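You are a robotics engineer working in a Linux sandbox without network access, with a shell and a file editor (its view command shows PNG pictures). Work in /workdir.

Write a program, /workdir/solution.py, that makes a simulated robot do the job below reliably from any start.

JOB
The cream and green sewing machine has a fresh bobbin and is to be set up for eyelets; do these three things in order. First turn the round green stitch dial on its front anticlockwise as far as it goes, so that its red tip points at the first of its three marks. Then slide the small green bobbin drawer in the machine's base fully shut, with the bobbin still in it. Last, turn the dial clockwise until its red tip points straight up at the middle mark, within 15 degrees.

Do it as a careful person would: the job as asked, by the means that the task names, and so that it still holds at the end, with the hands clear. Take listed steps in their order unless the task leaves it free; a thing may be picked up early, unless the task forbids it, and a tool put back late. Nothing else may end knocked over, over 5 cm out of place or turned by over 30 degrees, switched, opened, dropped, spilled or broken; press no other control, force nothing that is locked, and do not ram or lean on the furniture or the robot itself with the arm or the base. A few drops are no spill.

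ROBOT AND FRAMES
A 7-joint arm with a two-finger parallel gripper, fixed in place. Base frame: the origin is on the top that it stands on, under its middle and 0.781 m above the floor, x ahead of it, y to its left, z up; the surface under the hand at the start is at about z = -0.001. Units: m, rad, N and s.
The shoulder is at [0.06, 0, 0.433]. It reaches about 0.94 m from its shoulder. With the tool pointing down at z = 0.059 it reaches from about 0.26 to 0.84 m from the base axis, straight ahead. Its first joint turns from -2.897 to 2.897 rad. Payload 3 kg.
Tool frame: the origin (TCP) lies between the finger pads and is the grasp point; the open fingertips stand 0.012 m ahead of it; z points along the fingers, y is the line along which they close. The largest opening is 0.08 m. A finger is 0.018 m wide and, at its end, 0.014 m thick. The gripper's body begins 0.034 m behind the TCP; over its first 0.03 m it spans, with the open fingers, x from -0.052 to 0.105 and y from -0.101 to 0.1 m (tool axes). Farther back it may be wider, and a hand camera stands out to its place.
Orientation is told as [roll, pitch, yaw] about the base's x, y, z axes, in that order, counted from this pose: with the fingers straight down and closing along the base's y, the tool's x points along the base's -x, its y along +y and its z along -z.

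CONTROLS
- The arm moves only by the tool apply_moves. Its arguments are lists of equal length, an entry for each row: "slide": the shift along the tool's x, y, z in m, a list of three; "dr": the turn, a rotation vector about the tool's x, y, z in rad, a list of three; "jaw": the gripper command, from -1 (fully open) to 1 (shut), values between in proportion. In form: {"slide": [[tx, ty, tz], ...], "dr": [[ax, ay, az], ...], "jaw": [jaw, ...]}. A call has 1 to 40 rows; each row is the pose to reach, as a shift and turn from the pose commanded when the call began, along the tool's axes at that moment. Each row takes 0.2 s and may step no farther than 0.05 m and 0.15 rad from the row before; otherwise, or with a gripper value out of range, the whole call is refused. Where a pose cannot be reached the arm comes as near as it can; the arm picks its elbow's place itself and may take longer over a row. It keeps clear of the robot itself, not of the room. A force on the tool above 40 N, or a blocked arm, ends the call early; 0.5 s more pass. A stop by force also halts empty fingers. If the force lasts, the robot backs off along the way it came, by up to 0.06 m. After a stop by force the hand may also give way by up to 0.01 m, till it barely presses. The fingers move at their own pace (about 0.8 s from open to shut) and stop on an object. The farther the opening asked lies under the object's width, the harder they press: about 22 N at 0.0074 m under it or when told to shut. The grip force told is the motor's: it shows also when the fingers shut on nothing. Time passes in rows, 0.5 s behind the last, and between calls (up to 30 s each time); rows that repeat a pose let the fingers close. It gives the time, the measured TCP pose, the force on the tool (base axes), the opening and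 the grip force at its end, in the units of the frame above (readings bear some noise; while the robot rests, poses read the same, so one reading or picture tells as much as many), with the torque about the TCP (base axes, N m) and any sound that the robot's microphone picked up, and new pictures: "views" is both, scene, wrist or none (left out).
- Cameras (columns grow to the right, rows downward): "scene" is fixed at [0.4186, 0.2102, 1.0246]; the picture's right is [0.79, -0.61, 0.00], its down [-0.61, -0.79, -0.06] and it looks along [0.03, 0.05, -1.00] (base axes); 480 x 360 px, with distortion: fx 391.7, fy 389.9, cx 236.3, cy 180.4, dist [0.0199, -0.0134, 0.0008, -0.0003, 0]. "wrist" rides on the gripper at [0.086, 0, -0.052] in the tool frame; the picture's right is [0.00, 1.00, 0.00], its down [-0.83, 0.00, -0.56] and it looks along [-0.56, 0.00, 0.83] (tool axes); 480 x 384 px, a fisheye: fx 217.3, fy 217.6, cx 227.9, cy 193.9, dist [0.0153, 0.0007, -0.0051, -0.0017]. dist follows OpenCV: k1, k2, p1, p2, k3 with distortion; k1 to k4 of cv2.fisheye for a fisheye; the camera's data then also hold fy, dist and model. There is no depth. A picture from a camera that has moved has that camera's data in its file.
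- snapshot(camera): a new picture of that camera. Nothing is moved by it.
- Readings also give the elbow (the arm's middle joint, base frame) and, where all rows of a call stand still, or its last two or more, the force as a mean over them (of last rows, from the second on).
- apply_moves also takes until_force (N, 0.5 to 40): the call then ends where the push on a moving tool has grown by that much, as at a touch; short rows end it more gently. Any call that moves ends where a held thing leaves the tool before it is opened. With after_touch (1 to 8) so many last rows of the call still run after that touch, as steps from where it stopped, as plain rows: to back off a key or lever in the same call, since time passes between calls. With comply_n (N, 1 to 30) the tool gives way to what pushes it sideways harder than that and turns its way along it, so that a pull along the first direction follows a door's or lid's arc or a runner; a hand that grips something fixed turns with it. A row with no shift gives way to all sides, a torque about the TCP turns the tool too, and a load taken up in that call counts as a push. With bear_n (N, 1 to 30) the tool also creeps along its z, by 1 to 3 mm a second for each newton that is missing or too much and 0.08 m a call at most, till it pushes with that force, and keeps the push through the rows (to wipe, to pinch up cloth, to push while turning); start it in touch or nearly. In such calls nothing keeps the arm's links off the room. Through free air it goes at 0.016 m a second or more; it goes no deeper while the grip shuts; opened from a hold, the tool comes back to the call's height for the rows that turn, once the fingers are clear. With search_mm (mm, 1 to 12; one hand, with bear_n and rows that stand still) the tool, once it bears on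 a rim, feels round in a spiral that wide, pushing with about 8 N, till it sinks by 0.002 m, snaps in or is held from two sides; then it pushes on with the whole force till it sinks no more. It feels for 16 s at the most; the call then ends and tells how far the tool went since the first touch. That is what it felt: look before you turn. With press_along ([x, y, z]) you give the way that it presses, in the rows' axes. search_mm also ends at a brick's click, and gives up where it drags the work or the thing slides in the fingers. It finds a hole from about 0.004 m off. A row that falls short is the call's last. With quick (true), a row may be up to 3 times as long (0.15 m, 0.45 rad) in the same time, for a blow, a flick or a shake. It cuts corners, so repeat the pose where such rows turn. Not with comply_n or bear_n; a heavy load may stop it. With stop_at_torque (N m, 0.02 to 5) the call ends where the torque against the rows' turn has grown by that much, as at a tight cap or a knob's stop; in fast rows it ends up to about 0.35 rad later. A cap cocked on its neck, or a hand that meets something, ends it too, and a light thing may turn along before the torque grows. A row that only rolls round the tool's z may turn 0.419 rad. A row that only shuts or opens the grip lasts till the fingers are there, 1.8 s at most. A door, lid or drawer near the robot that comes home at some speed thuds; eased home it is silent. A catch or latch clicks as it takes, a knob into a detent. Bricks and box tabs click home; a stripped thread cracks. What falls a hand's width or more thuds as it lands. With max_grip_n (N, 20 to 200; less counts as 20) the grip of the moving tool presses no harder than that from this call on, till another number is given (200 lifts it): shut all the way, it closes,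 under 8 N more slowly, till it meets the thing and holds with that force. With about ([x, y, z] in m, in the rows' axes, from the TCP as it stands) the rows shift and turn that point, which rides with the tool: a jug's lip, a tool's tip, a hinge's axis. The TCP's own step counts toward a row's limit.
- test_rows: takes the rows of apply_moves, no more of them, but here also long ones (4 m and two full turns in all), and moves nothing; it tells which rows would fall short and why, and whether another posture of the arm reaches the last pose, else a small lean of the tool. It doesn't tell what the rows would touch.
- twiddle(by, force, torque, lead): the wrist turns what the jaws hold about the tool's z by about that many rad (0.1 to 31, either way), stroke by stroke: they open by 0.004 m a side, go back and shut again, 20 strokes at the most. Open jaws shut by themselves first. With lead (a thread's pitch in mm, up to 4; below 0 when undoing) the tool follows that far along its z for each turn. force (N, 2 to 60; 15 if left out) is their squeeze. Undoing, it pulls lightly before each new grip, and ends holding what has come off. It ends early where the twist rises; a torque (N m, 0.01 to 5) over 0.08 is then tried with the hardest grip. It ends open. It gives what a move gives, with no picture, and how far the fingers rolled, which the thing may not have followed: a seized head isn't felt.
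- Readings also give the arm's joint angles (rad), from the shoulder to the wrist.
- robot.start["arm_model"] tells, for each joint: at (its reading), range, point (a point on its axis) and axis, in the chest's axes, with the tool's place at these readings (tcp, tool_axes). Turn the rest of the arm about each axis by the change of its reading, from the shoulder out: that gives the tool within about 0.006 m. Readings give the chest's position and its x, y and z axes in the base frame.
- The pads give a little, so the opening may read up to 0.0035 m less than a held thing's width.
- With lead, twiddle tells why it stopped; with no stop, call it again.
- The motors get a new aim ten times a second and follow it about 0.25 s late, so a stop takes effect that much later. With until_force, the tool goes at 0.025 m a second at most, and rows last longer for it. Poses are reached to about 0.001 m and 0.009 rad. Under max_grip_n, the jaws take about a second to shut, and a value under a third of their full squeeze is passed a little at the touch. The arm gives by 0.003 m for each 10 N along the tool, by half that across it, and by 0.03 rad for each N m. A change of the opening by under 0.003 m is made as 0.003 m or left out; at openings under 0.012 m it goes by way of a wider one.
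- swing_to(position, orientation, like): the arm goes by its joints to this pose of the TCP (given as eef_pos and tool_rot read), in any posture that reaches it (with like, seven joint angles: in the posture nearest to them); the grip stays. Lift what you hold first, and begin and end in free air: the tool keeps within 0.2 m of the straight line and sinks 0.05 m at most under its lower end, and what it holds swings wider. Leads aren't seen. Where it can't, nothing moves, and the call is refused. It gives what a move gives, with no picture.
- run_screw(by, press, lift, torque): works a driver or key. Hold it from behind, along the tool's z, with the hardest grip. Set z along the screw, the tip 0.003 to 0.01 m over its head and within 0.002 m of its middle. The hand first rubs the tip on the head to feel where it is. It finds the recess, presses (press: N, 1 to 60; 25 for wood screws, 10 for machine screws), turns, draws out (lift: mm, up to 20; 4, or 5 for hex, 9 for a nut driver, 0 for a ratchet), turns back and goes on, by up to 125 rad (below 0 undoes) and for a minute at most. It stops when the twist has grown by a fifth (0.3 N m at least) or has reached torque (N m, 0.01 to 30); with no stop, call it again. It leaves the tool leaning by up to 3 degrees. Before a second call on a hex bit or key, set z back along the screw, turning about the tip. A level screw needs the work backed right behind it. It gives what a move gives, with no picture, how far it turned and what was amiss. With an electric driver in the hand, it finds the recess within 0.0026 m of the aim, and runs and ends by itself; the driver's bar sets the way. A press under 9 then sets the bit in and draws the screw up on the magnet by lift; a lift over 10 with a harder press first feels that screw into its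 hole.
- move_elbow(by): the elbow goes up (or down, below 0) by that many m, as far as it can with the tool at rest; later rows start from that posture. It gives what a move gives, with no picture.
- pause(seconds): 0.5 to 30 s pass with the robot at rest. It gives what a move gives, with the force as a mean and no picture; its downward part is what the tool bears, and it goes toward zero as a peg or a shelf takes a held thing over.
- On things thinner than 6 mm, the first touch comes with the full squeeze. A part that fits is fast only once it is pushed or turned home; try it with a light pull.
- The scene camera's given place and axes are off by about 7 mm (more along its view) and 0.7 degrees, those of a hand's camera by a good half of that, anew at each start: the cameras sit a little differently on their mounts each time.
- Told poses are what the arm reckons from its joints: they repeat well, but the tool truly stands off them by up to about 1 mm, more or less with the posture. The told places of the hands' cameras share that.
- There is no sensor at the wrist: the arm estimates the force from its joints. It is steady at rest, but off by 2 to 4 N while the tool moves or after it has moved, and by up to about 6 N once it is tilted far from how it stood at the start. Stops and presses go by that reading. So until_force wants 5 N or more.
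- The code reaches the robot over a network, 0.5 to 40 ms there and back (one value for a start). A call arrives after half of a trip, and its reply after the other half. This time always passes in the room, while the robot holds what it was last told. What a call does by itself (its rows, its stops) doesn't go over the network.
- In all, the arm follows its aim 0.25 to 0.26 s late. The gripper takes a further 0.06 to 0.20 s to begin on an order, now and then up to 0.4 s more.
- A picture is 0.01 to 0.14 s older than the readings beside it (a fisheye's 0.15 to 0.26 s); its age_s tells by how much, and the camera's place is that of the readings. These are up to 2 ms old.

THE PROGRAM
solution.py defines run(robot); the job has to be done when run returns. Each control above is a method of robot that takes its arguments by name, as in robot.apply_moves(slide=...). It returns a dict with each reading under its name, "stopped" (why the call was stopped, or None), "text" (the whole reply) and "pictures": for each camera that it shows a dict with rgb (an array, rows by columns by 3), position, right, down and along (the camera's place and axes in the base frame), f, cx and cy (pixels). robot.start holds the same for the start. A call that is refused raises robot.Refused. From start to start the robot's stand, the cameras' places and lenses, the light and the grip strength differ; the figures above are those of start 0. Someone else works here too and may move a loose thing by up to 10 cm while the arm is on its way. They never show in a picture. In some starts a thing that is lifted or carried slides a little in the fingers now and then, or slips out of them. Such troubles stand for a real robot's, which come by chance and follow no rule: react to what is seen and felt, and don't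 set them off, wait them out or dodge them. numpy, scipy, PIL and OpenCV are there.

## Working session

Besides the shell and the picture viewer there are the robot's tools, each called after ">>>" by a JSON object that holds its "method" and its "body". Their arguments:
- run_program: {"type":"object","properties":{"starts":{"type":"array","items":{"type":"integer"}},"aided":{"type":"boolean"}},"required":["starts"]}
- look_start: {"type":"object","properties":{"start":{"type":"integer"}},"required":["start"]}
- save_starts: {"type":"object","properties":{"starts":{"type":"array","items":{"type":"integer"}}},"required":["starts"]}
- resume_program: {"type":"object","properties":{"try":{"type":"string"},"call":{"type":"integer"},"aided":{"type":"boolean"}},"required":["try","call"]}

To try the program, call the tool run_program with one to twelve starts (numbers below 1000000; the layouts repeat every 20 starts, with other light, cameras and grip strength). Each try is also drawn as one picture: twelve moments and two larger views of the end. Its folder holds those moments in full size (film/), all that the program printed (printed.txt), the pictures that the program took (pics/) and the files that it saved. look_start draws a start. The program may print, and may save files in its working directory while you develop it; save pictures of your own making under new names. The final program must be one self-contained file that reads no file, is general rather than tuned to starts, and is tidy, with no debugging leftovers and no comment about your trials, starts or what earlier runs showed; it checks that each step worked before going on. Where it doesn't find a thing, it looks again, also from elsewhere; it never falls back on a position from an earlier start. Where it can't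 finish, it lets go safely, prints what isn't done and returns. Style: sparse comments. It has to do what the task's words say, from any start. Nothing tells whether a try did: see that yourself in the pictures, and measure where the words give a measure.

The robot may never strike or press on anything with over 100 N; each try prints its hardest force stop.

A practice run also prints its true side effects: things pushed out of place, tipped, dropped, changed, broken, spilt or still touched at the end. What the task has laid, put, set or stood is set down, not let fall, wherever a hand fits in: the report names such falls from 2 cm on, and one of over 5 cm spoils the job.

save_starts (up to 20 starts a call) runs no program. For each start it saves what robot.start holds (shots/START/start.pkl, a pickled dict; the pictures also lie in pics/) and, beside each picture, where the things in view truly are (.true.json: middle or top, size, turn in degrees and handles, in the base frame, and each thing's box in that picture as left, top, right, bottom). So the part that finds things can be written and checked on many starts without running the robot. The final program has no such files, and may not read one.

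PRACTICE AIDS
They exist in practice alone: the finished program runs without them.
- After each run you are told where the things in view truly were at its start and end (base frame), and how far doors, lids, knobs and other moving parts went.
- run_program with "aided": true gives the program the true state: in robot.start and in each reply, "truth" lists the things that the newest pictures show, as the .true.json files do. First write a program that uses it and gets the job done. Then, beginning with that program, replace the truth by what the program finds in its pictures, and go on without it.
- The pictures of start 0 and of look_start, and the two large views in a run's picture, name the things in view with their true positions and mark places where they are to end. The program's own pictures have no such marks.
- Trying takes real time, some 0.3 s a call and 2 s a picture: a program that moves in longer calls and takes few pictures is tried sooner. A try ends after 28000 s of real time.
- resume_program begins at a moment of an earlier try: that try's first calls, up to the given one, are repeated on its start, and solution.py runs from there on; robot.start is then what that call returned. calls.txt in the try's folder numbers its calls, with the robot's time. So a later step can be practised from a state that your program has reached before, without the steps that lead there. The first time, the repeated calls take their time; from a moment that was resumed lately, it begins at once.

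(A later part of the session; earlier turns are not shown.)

View /workdir/pics/ov_s0.png

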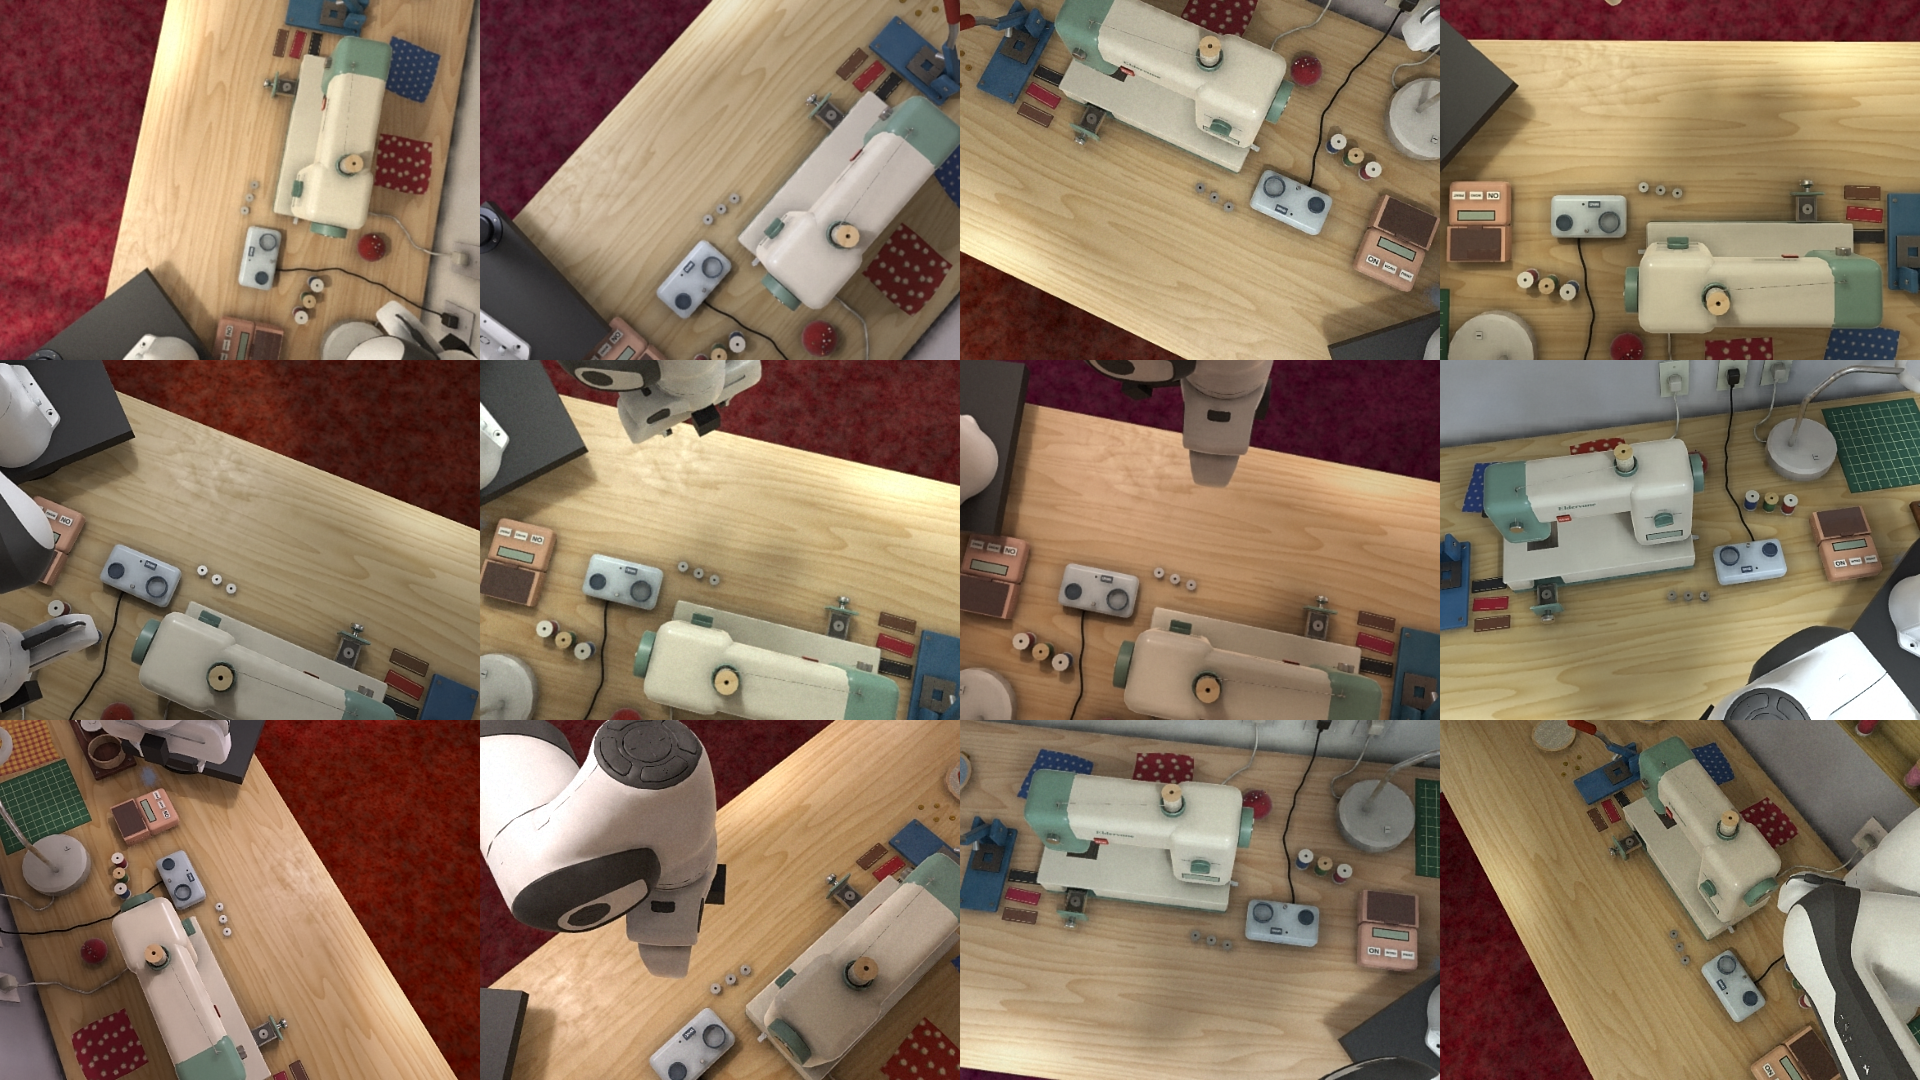

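View /workdir/pics/ov_s12.png

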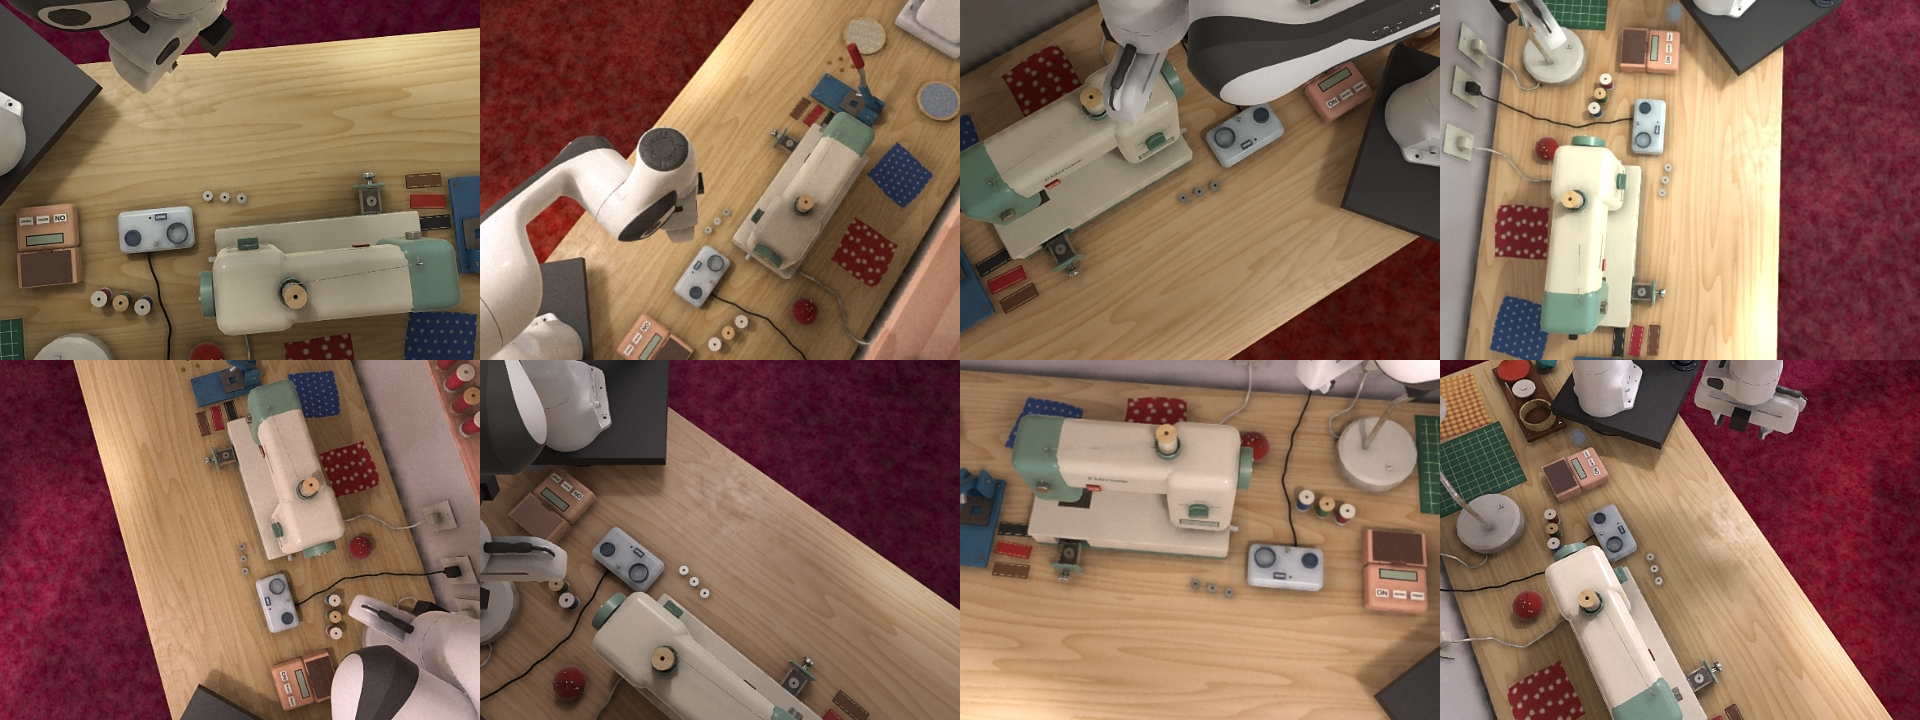

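```bash
cd /workdir; cat > z.py <<'E'
import pickle, json, numpy as np, cv2
np.set_printoptions(precision=3,suppress=True,linewidth=200)
out=[]
for s,b in ((7,(20,60,290,280)),(10,(50,20,320,240)),(2,(50,0,320,220)),(14,(0,70,270,290))):
    d=pickle.load(open(f'shots/{s}/start.pkl','rb'))
    im=d['pictures']['scene']['rgb'][b[1]:b[3],b[0]:b[2]]
    out.append(cv2.resize(im,None,fx=3.5,fy=3.5,interpolation=cv2.INTER_CUBIC))
cv2.imwrite('pics/z.png',np.vstack([np.hstack(out[:2]),np.hstack(out[2:])])[:,:,::-1])
# machine frame
for s in range(20):
    t=json.load(open(f'shots/{s}/pics/000_scene.true.json'))['things']
    d=pickle.load(open(f'shots/{s}/start.pkl','rb'))
    di=[x for x in t if 'dial' in x['name']][0]; dr=[x for x in t if 'drawer' in x['name']][0]
    a=np.array(di['axis']);a/=np.linalg.norm(a); r=np.cross(a,[0,0,1]); R=np.array([r,a,[0,0,1]]); o=np.array(di['pivot'])
    print(s,round(np.degrees(np.arctan2(a[1],a[0])),1),'drawer',R@(dr['centre']-o),R@(dr['handles'][0]-o),dr['now'],'base',R@(-o),'sh',R@(np.array([.06,0,.433])-o),'tcp',R@(d['eef_pos']-o),'cam',R@(d['pictures']['scene']['position']-o), np.array(d['joint angles']))
    if s in(0,8,13,19):
        for x in t: print('     ',x['name'],R@(x['centre']-o),x.get('size'))
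E
python z.py
```

```text
0 -47.8 drawer [-0.26  -0.083 -0.166] [-0.261 -0.112 -0.164] 0.0581 base [ 0.499 -0.25  -0.199] sh [ 0.455 -0.21   0.234] tcp [0.225 0.18  0.206] cam [ 0.048 -0.125  0.826] [ 0.003 -0.264 -0.295  2.419 -0.093  0.977 -0.23 ]
      sewing machine stitch dial [-0.    -0.008  0.   ] None
      bobbin case drawer [-0.26  -0.083 -0.166] None
      thread spool [0.249 0.371 0.181] [0.032, 0.03, 0.046]
      thread spool [0.205 0.371 0.181] [0.032, 0.03, 0.046]
      thread spool [0.295 0.369 0.181] [0.032, 0.03, 0.046]
      thread spool [0.157 0.372 0.181] [0.032, 0.03, 0.046]
      thread spool [0.112 0.371 0.181] [0.032, 0.03, 0.046]
      thread spool [0.34  0.371 0.181] [0.032, 0.03, 0.046]
      thread spool [0.068 0.369 0.181] [0.032, 0.03, 0.046]
      thread spool [0.384 0.37  0.181] [0.032, 0.03, 0.046]
      hand wheel [0.071 0.059 0.04 ] None
      thread spool [-0.055  0.06   0.113] [0.032, 0.03, 0.046]
      bobbin winder plug [ 0.222  0.395 -0.07 ] [0.028, 0.032, 0.043]
      thread spool [-0.067  0.373  0.181] [0.032, 0.03, 0.046]
      magnifier lamp plug [ 0.332  0.395 -0.07 ] [0.028, 0.032, 0.043]
      sewing machine plug [ 0.082  0.396 -0.07 ] [0.028, 0.032, 0.043]
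1 5.1 drawer [-0.26  -0.081 -0.166] [-0.261 -0.111 -0.164] 0.0556 base [ 0.551 -0.27  -0.197] sh [ 0.556 -0.211  0.236] tcp [0.249 0.109 0.152] cam [ 0.037 -0.107  0.805] [ 0.822 -0.197  0.035  2.52   0.009  0.817  0.85 ]
2 -41.3 drawer [-0.26  -0.082 -0.166] [-0.26  -0.112 -0.164] 0.0569 base [ 0.595 -0.239 -0.197] sh [ 0.556 -0.194  0.236] tcp [0.252 0.195 0.186] cam [ 0.062 -0.222  0.8  ] [ 0.002 -0.103 -0.061  2.321 -0.007  0.923 -0.054]
3 -48.7 drawer [-0.26  -0.086 -0.165] [-0.26  -0.115 -0.164] 0.06 base [ 0.561 -0.236 -0.195] sh [ 0.516 -0.196  0.238] tcp [ 0.03  -0.412  0.167] cam [ 0.009 -0.092  0.825] [ 1.117  0.033  0.023  2.215 -0.002  0.894  1.141]
4 -47.0 drawer [-0.259 -0.086 -0.166] [-0.26  -0.116 -0.164] 0.06 base [ 0.557 -0.243 -0.194] sh [ 0.513 -0.202  0.239] tcp [0.177 0.133 0.158] cam [-0.066  0.029  0.818] [ 0.079 -0.113 -0.113  2.421 -0.017  0.833 -0.023]
5 -42.2 drawer [-0.26  -0.085 -0.166] [-0.261 -0.115 -0.164] 0.058 base [ 0.565 -0.247 -0.197] sh [ 0.524 -0.202  0.236] tcp [ 0.08  -0.303  0.135] cam [-0.021 -0.03   0.808] [ 1.005 -0.131  0.052  2.501  0.01   0.771  1.049]
6 -94.6 drawer [-0.26  -0.086 -0.166] [-0.261 -0.116 -0.164] 0.06 base [ 0.538 -0.227 -0.197] sh [ 0.478 -0.232  0.236] tcp [ 0.001 -0.277  0.237] cam [-0.014 -0.032  0.807] [ 0.014 -0.204  0.     2.293  0.     1.054  0.014]
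7 -40.5 drawer [-0.26  -0.085 -0.166] [-0.26  -0.116 -0.164] 0.06 base [ 0.512 -0.275 -0.195] sh [ 0.473 -0.23   0.238] tcp [ 0.033 -0.418  0.132] cam [-0.035 -0.43   0.802] [ 1.239 -0.058  0.028  2.433  0.002  0.766  1.267]
8 -45.8 drawer [-0.259 -0.084 -0.166] [-0.26  -0.114 -0.164] 0.0578 base [ 0.593 -0.251 -0.191] sh [ 0.55  -0.209  0.242] tcp [ 0.212 -0.107  0.239] cam [-0.22  -0.016  0.776] [ 0.45  -0.614  0.024  2.658  0.016  1.098  0.463]
      sewing machine stitch dial [ 0.    -0.008  0.   ] None
      bobbin case drawer [-0.259 -0.084 -0.166] None
      hand wheel [0.071 0.06  0.04 ] None
      thread spool [-0.055  0.06   0.113] [0.032, 0.03, 0.046]
      bobbin winder start key [ 0.166 -0.07  -0.159] None
      winder spindle [ 0.225 -0.032 -0.157] None
      bobbin winder [ 0.181 -0.045 -0.174] [0.15, 0.085, 0.052]
      label maker power key [ 0.366 -0.087 -0.159] None
      label maker word key [ 0.4   -0.086 -0.159] None
9 -44.2 drawer [-0.259 -0.083 -0.166] [-0.26  -0.113 -0.164] 0.0572 base [ 0.599 -0.272 -0.199] sh [ 0.557 -0.228  0.234] tcp [ 0.084 -0.14   0.226] cam [0.19  0.054 0.767] [ 0.571 -0.192  0.042  2.302  0.009  1.03   0.607]
10 -39.3 drawer [-0.26  -0.082 -0.165] [-0.26  -0.112 -0.164] 0.0557 base [ 0.551 -0.25  -0.191] sh [ 0.513 -0.203  0.242] tcp [ 0.141 -0.4    0.149] cam [ 0.034 -0.325  0.822] [ 1.342 -0.25   0.031  2.604  0.01   0.787  1.365]
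11 -43.0 drawer [-0.261 -0.086 -0.166] [-0.261 -0.115 -0.164] 0.06 base [ 0.586 -0.263 -0.198] sh [ 0.546 -0.219  0.235] tcp [0.205 0.057 0.211] cam [ 0.212 -0.238  0.758] [ 0.108 -0.302  0.03   2.457  0.01   0.988  0.131]
12 -45.0 drawer [-0.26  -0.086 -0.165] [-0.26  -0.116 -0.164] 0.06 base [ 0.509 -0.286 -0.192] sh [ 0.467 -0.243  0.241] tcp [ 0.048 -0.286  0.231] cam [ 0.012 -0.056  0.808] [ 0.855 -0.374  0.031  2.487  0.012  1.03   0.878]
13 -44.6 drawer [-0.26  -0.084 -0.166] [-0.26  -0.113 -0.164] 0.0566 base [ 0.577 -0.264 -0.196] sh [ 0.534 -0.222  0.237] tcp [ 0.1   -0.155  0.201] cam [0.238 0.027 1.125] [ 0.74  -0.284 -0.096  2.473 -0.033  0.951  0.667]
      sewing machine stitch dial [-0.001 -0.008  0.   ] None
      bobbin case drawer [-0.26  -0.084 -0.166] None
      hand wheel [0.07  0.061 0.04 ] None
      thread spool [-0.055  0.06   0.113] [0.032, 0.03, 0.046]
      sewing machine start key [-0.18   0.008  0.028] None
      bobbin winder start key [ 0.166 -0.07  -0.158] None
      winder spindle [ 0.225 -0.033 -0.157] None
      empty bobbin [ 0.07  -0.105 -0.194] [0.021, 0.02, 0.012]
      sewing machine [-0.141  0.055 -0.049] [0.402, 0.18, 0.302]
      empty bobbin [ 0.035 -0.099 -0.194] [0.021, 0.02, 0.012]
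      bobbin winder [ 0.18  -0.044 -0.174] [0.15, 0.085, 0.052]
      sewing machine power switch [ 0.068  0.025 -0.164] None
      empty bobbin [ 0.    -0.093 -0.194] [0.021, 0.02, 0.012]
14 -38.5 drawer [-0.26  -0.084 -0.166] [-0.26  -0.113 -0.164] 0.057 base [ 0.506 -0.256 -0.195] sh [ 0.469 -0.209  0.238] tcp [0.039 0.019 0.234] cam [-0.054 -0.218  0.798] [ 0.353 -0.178  0.056  2.276  0.012  1.042  0.403]
15 -38.9 drawer [-0.26  -0.082 -0.166] [-0.261 -0.112 -0.164] 0.0567 base [ 0.573 -0.257 -0.191] sh [ 0.535 -0.211  0.242] tcp [0.289 0.149 0.155] cam [-0.095 -0.131  0.818] [-0.03  -0.213 -0.049  2.548 -0.014  0.805 -0.068]
16 -45.0 drawer [-0.26  -0.087 -0.166] [-0.26  -0.117 -0.164] 0.06 base [ 0.57  -0.255 -0.199] sh [ 0.528 -0.212  0.234] tcp [0.234 0.096 0.227] cam [ 0.071 -0.139  0.813] [-0.019 -0.365 -0.003  2.468 -0.002  1.038 -0.024]
17 -38.5 drawer [-0.26  -0.081 -0.166] [-0.26  -0.112 -0.164] 0.0554 base [ 0.506 -0.241 -0.195] sh [ 0.468 -0.194  0.238] tcp [0.167 0.106 0.231] cam [-0.14   0.039  0.801] [ 0.094 -0.363  0.021  2.468  0.009  1.038  0.11 ]
18 -38.9 drawer [-0.26  -0.081 -0.166] [-0.26  -0.111 -0.164] 0.0558 base [ 0.593 -0.263 -0.195] sh [ 0.555 -0.216  0.238] tcp [0.201 0.137 0.219] cam [ 0.025 -0.315  0.769] [ 0.038 -0.122  0.068  2.257  0.01   1.007  0.099]
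19 -39.7 drawer [-0.26  -0.086 -0.166] [-0.261 -0.115 -0.164] 0.06 base [ 0.584 -0.252 -0.2  ] sh [ 0.546 -0.206  0.233] tcp [ 0.126 -0.369  0.132] cam [-0.247  0.004  0.763] [ 1.19  -0.145  0.059  2.519  0.012  0.77   1.239]
      sewing machine stitch dial [-0.001 -0.008  0.   ] None
      bobbin case drawer [-0.26  -0.086 -0.166] None
      bobbin winder start key [ 0.165 -0.071 -0.159] None
      empty bobbin [ 0.07  -0.106 -0.195] [0.021, 0.02, 0.012]
      empty bobbin [ 0.035 -0.1   -0.195] [0.021, 0.02, 0.012]
      hand wheel [0.072 0.059 0.04 ] None
      empty bobbin [-0.    -0.094 -0.195] [0.021, 0.02, 0.012]
```

View /workdir/pics/z.png

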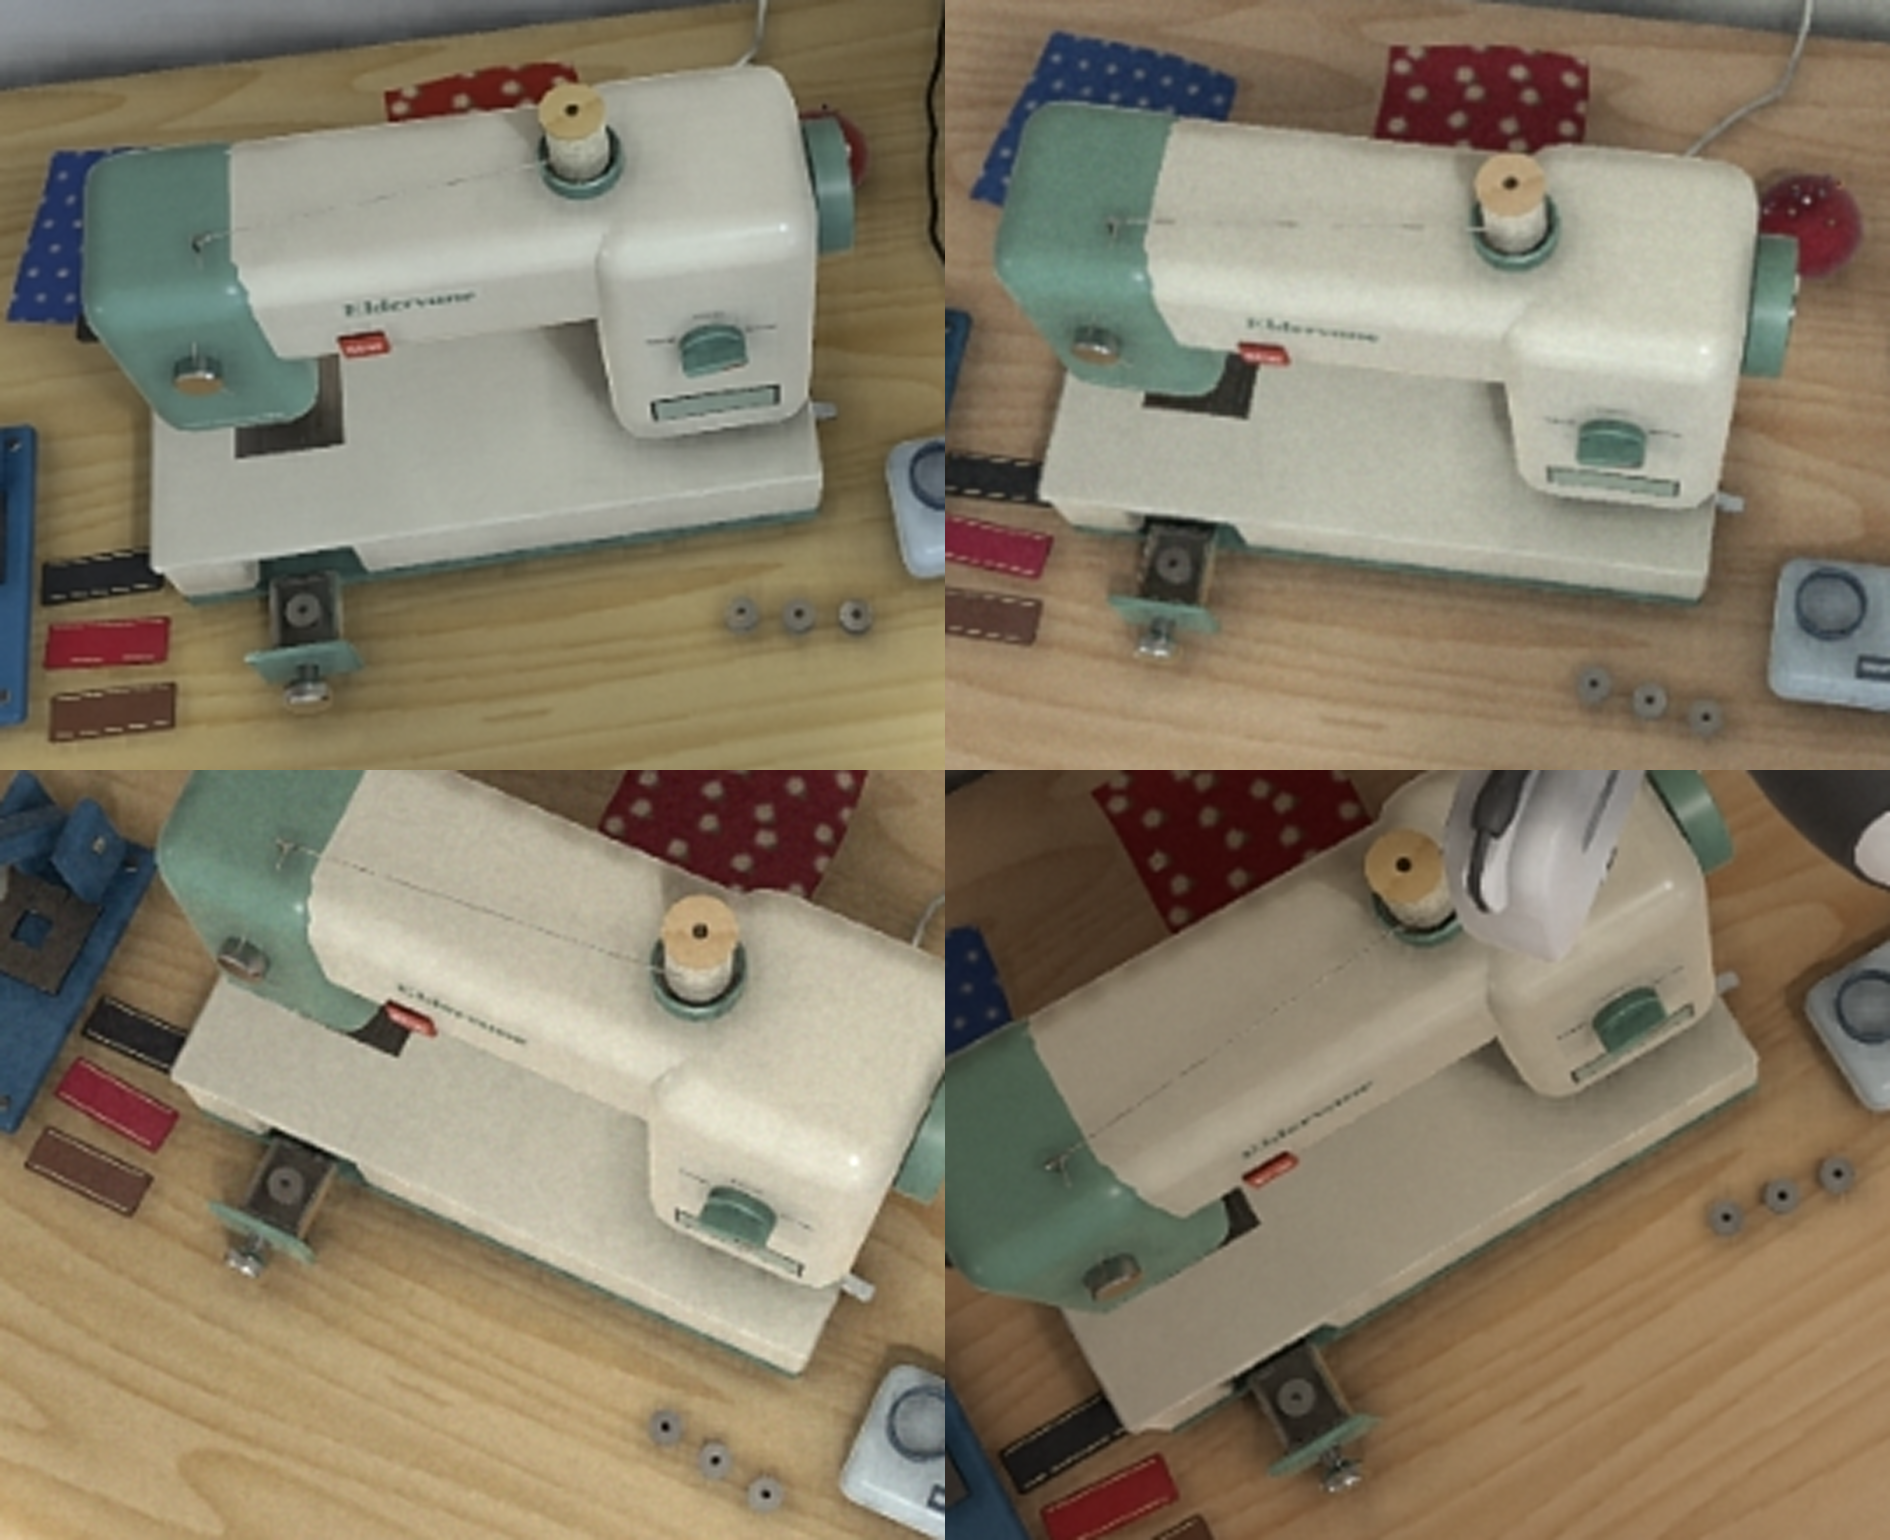

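View /workdir/pics/ov_w0.png

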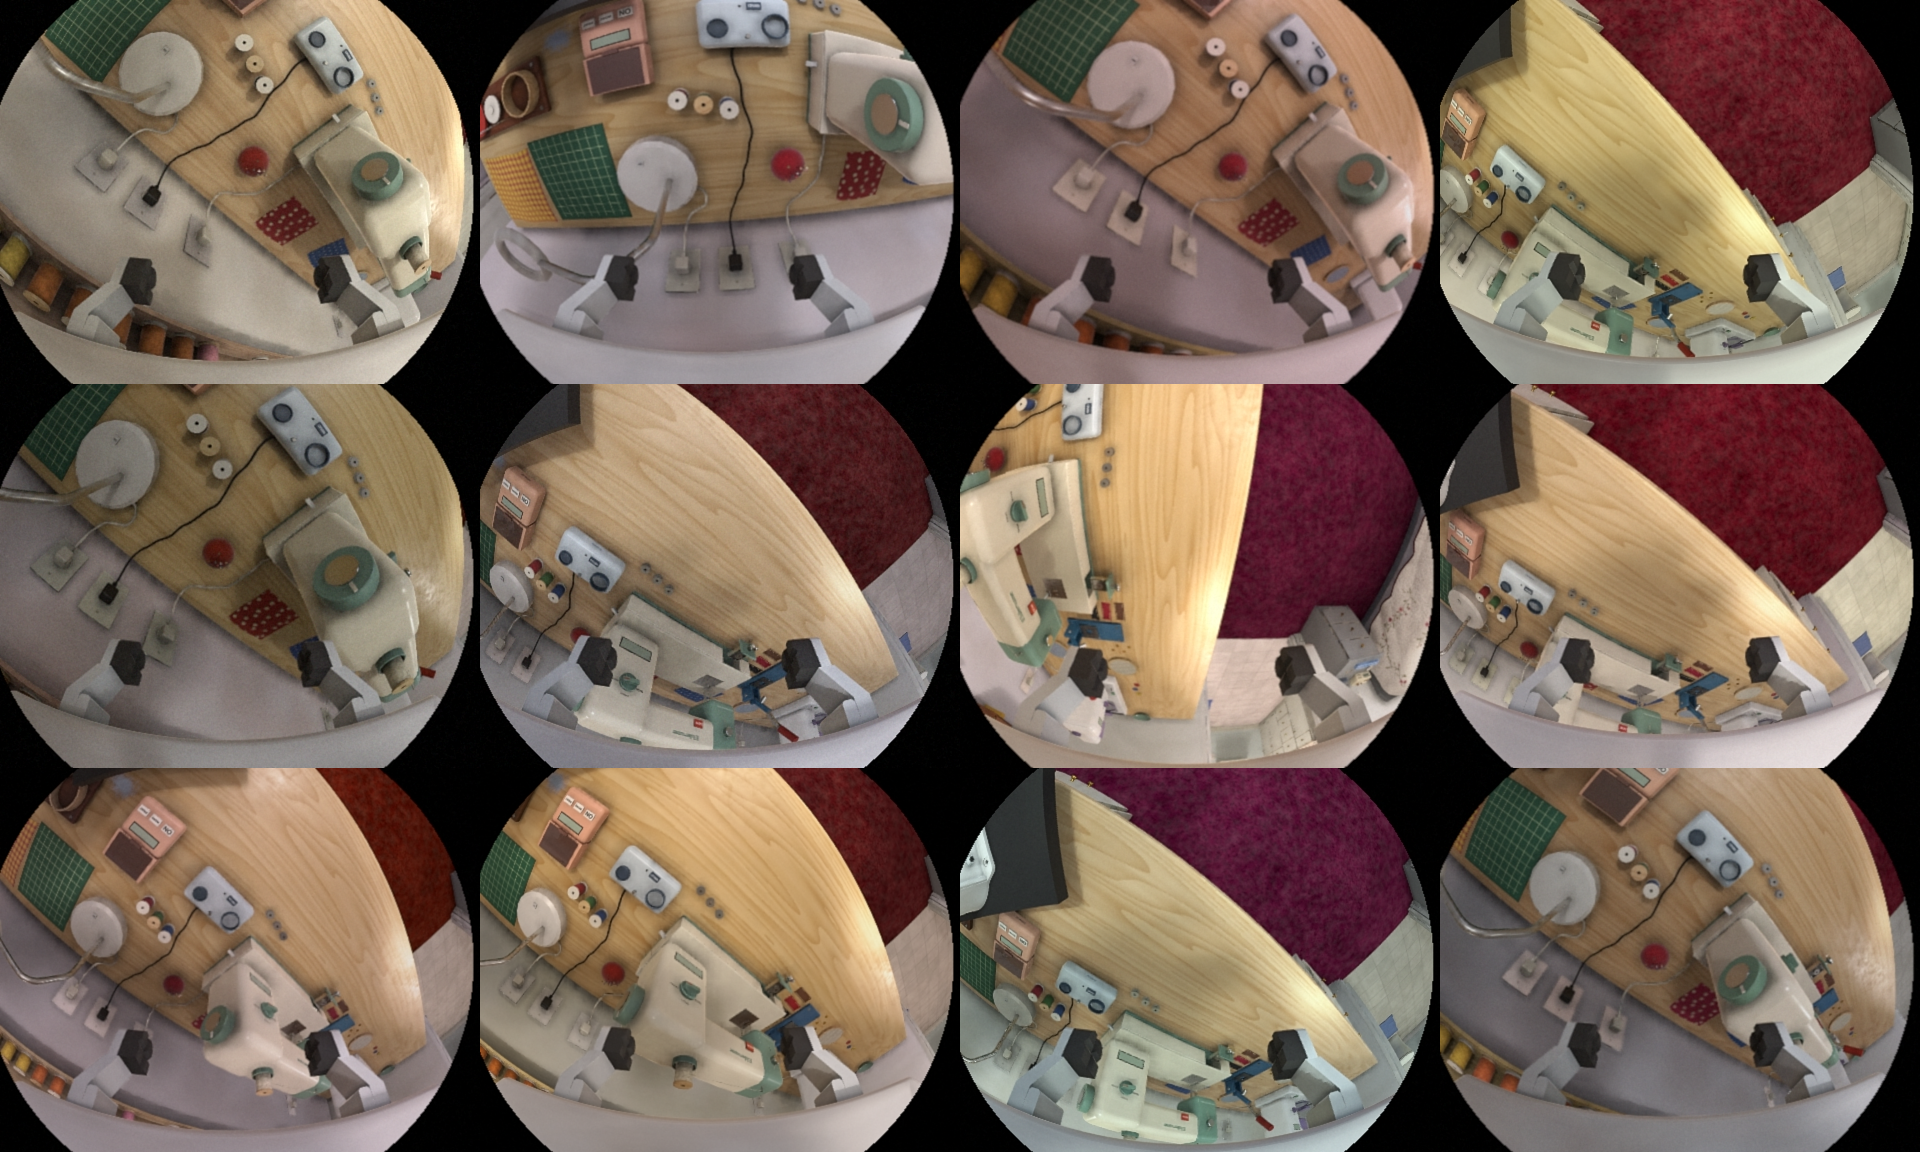

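```bash
cd /workdir; cat > base.py <<'E'
import numpy as np, cv2, pickle
from scipy.spatial.transform import Rotation as Rot
np.set_printoptions(precision=4,suppress=True,linewidth=200)
R_DOWN=np.diag([-1.,1,-1])
def unit(v):
    v=np.asarray(v,float); return v/np.linalg.norm(v)
def axes(z,x):
    z=unit(z); x=unit(x-np.dot(x,z)*z); return np.column_stack([x,np.cross(z,x),z])
def rz(a): return Rot.from_rotvec([0,0,a]).as_matrix()
class Arm:
    def __init__(s,robot):
        s.robot=robot; s.take(robot.start); s.jaw=-1
    def take(s,r):
        s.r=r; s.p=np.array(r['eef_pos']); s.R=Rot.from_euler('xyz',r['tool_rot']).as_matrix()@R_DOWN; return r
    def move(s,p,R=None,jaw=None,step=0.03,turn=0.12,hold=0,**kw):
        R=s.R if R is None else R
        if jaw is not None: s.jaw=jaw
        while True:
            d=s.R.T@(p-s.p); w=Rot.from_matrix(s.R.T@R).as_rotvec()
            n=max(1,int(np.ceil(max(np.linalg.norm(d)/step,np.linalg.norm(w)/turn))))
            f=([(i+1)/n for i in range(n)]+[1]*hold)[:40]
            r=s.take(s.robot.apply_moves(slide=[(d*k).tolist() for k in f],dr=[(w*k).tolist() for k in f],jaw=[s.jaw]*len(f),**kw))
            if n<=40 or r['stopped']: break
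        print('mv',r['t'],s.p-p,Rot.from_matrix(s.R.T@R).as_rotvec(),r['stopped'],r['joint angles'],r['elbow'],r['ft_force'],r['moment'],r['grip_width'],r['grip_force'])
        return r
E
cat base.py > solution.py; cat >> solution.py <<'E'
def run(robot):
    a=Arm(robot)
    print(robot.start['truth'])
    T=robot.start['truth']
    if isinstance(T,dict): T=T.get('things') or sum(T.values(),[])
    di=[x for x in T if 'dial' in x['name']][0]
    y=unit(di['axis']); M=np.column_stack([np.cross(y,[0,0,1]),y,[0,0,1]]); o=np.array(di['pivot'])
    W=lambda *p:o+M@np.array(p)
    A=lambda z,x:M@axes(z,np.array(x,float))
    log=[]
    def shot(n):
        r=robot.snapshot(camera='wrist'); log.append((n,r)); 
    a.move(np.r_[a.p[:2],max(a.p[2],0.44)])
    a.move(W(0.05,-0.25,0.24))
    a.move(W(-0.05,-0.2,0.05),A([0,1,0],[0,0,1])); shot('far')
    print(log[0][1]['text'], log[0][1].keys())
    a.move(W(0,-0.1,-0.04)); shot('a')
    a.move(W(0,-0.05,-0.04)); shot('a2')
    a.move(W(0,-0.05,0)); shot('b')
    R=a.R
    a.move(W(0,-0.05,0),R@rz(1.4)); shot('c')
    a.move(W(0,-0.05,0),R); a.move(W(0,-0.05,0),R@rz(-1.5)); shot('d')
    a.move(W(0,-0.15,0),R)
    a.move(W(-0.2,-0.2,-0.02),A([-.6,.6,-.6],[0,0,1])); shot('e')
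    a.move(W(-0.26,-0.17,-0.1)); shot('f')
    a.move(W(-0.26,-0.16,-0.155)); shot('g')
    print(a.r['text'])
    pickle.dump(log,open('log.pkl','wb'))
E
```

```text
(no output)
```

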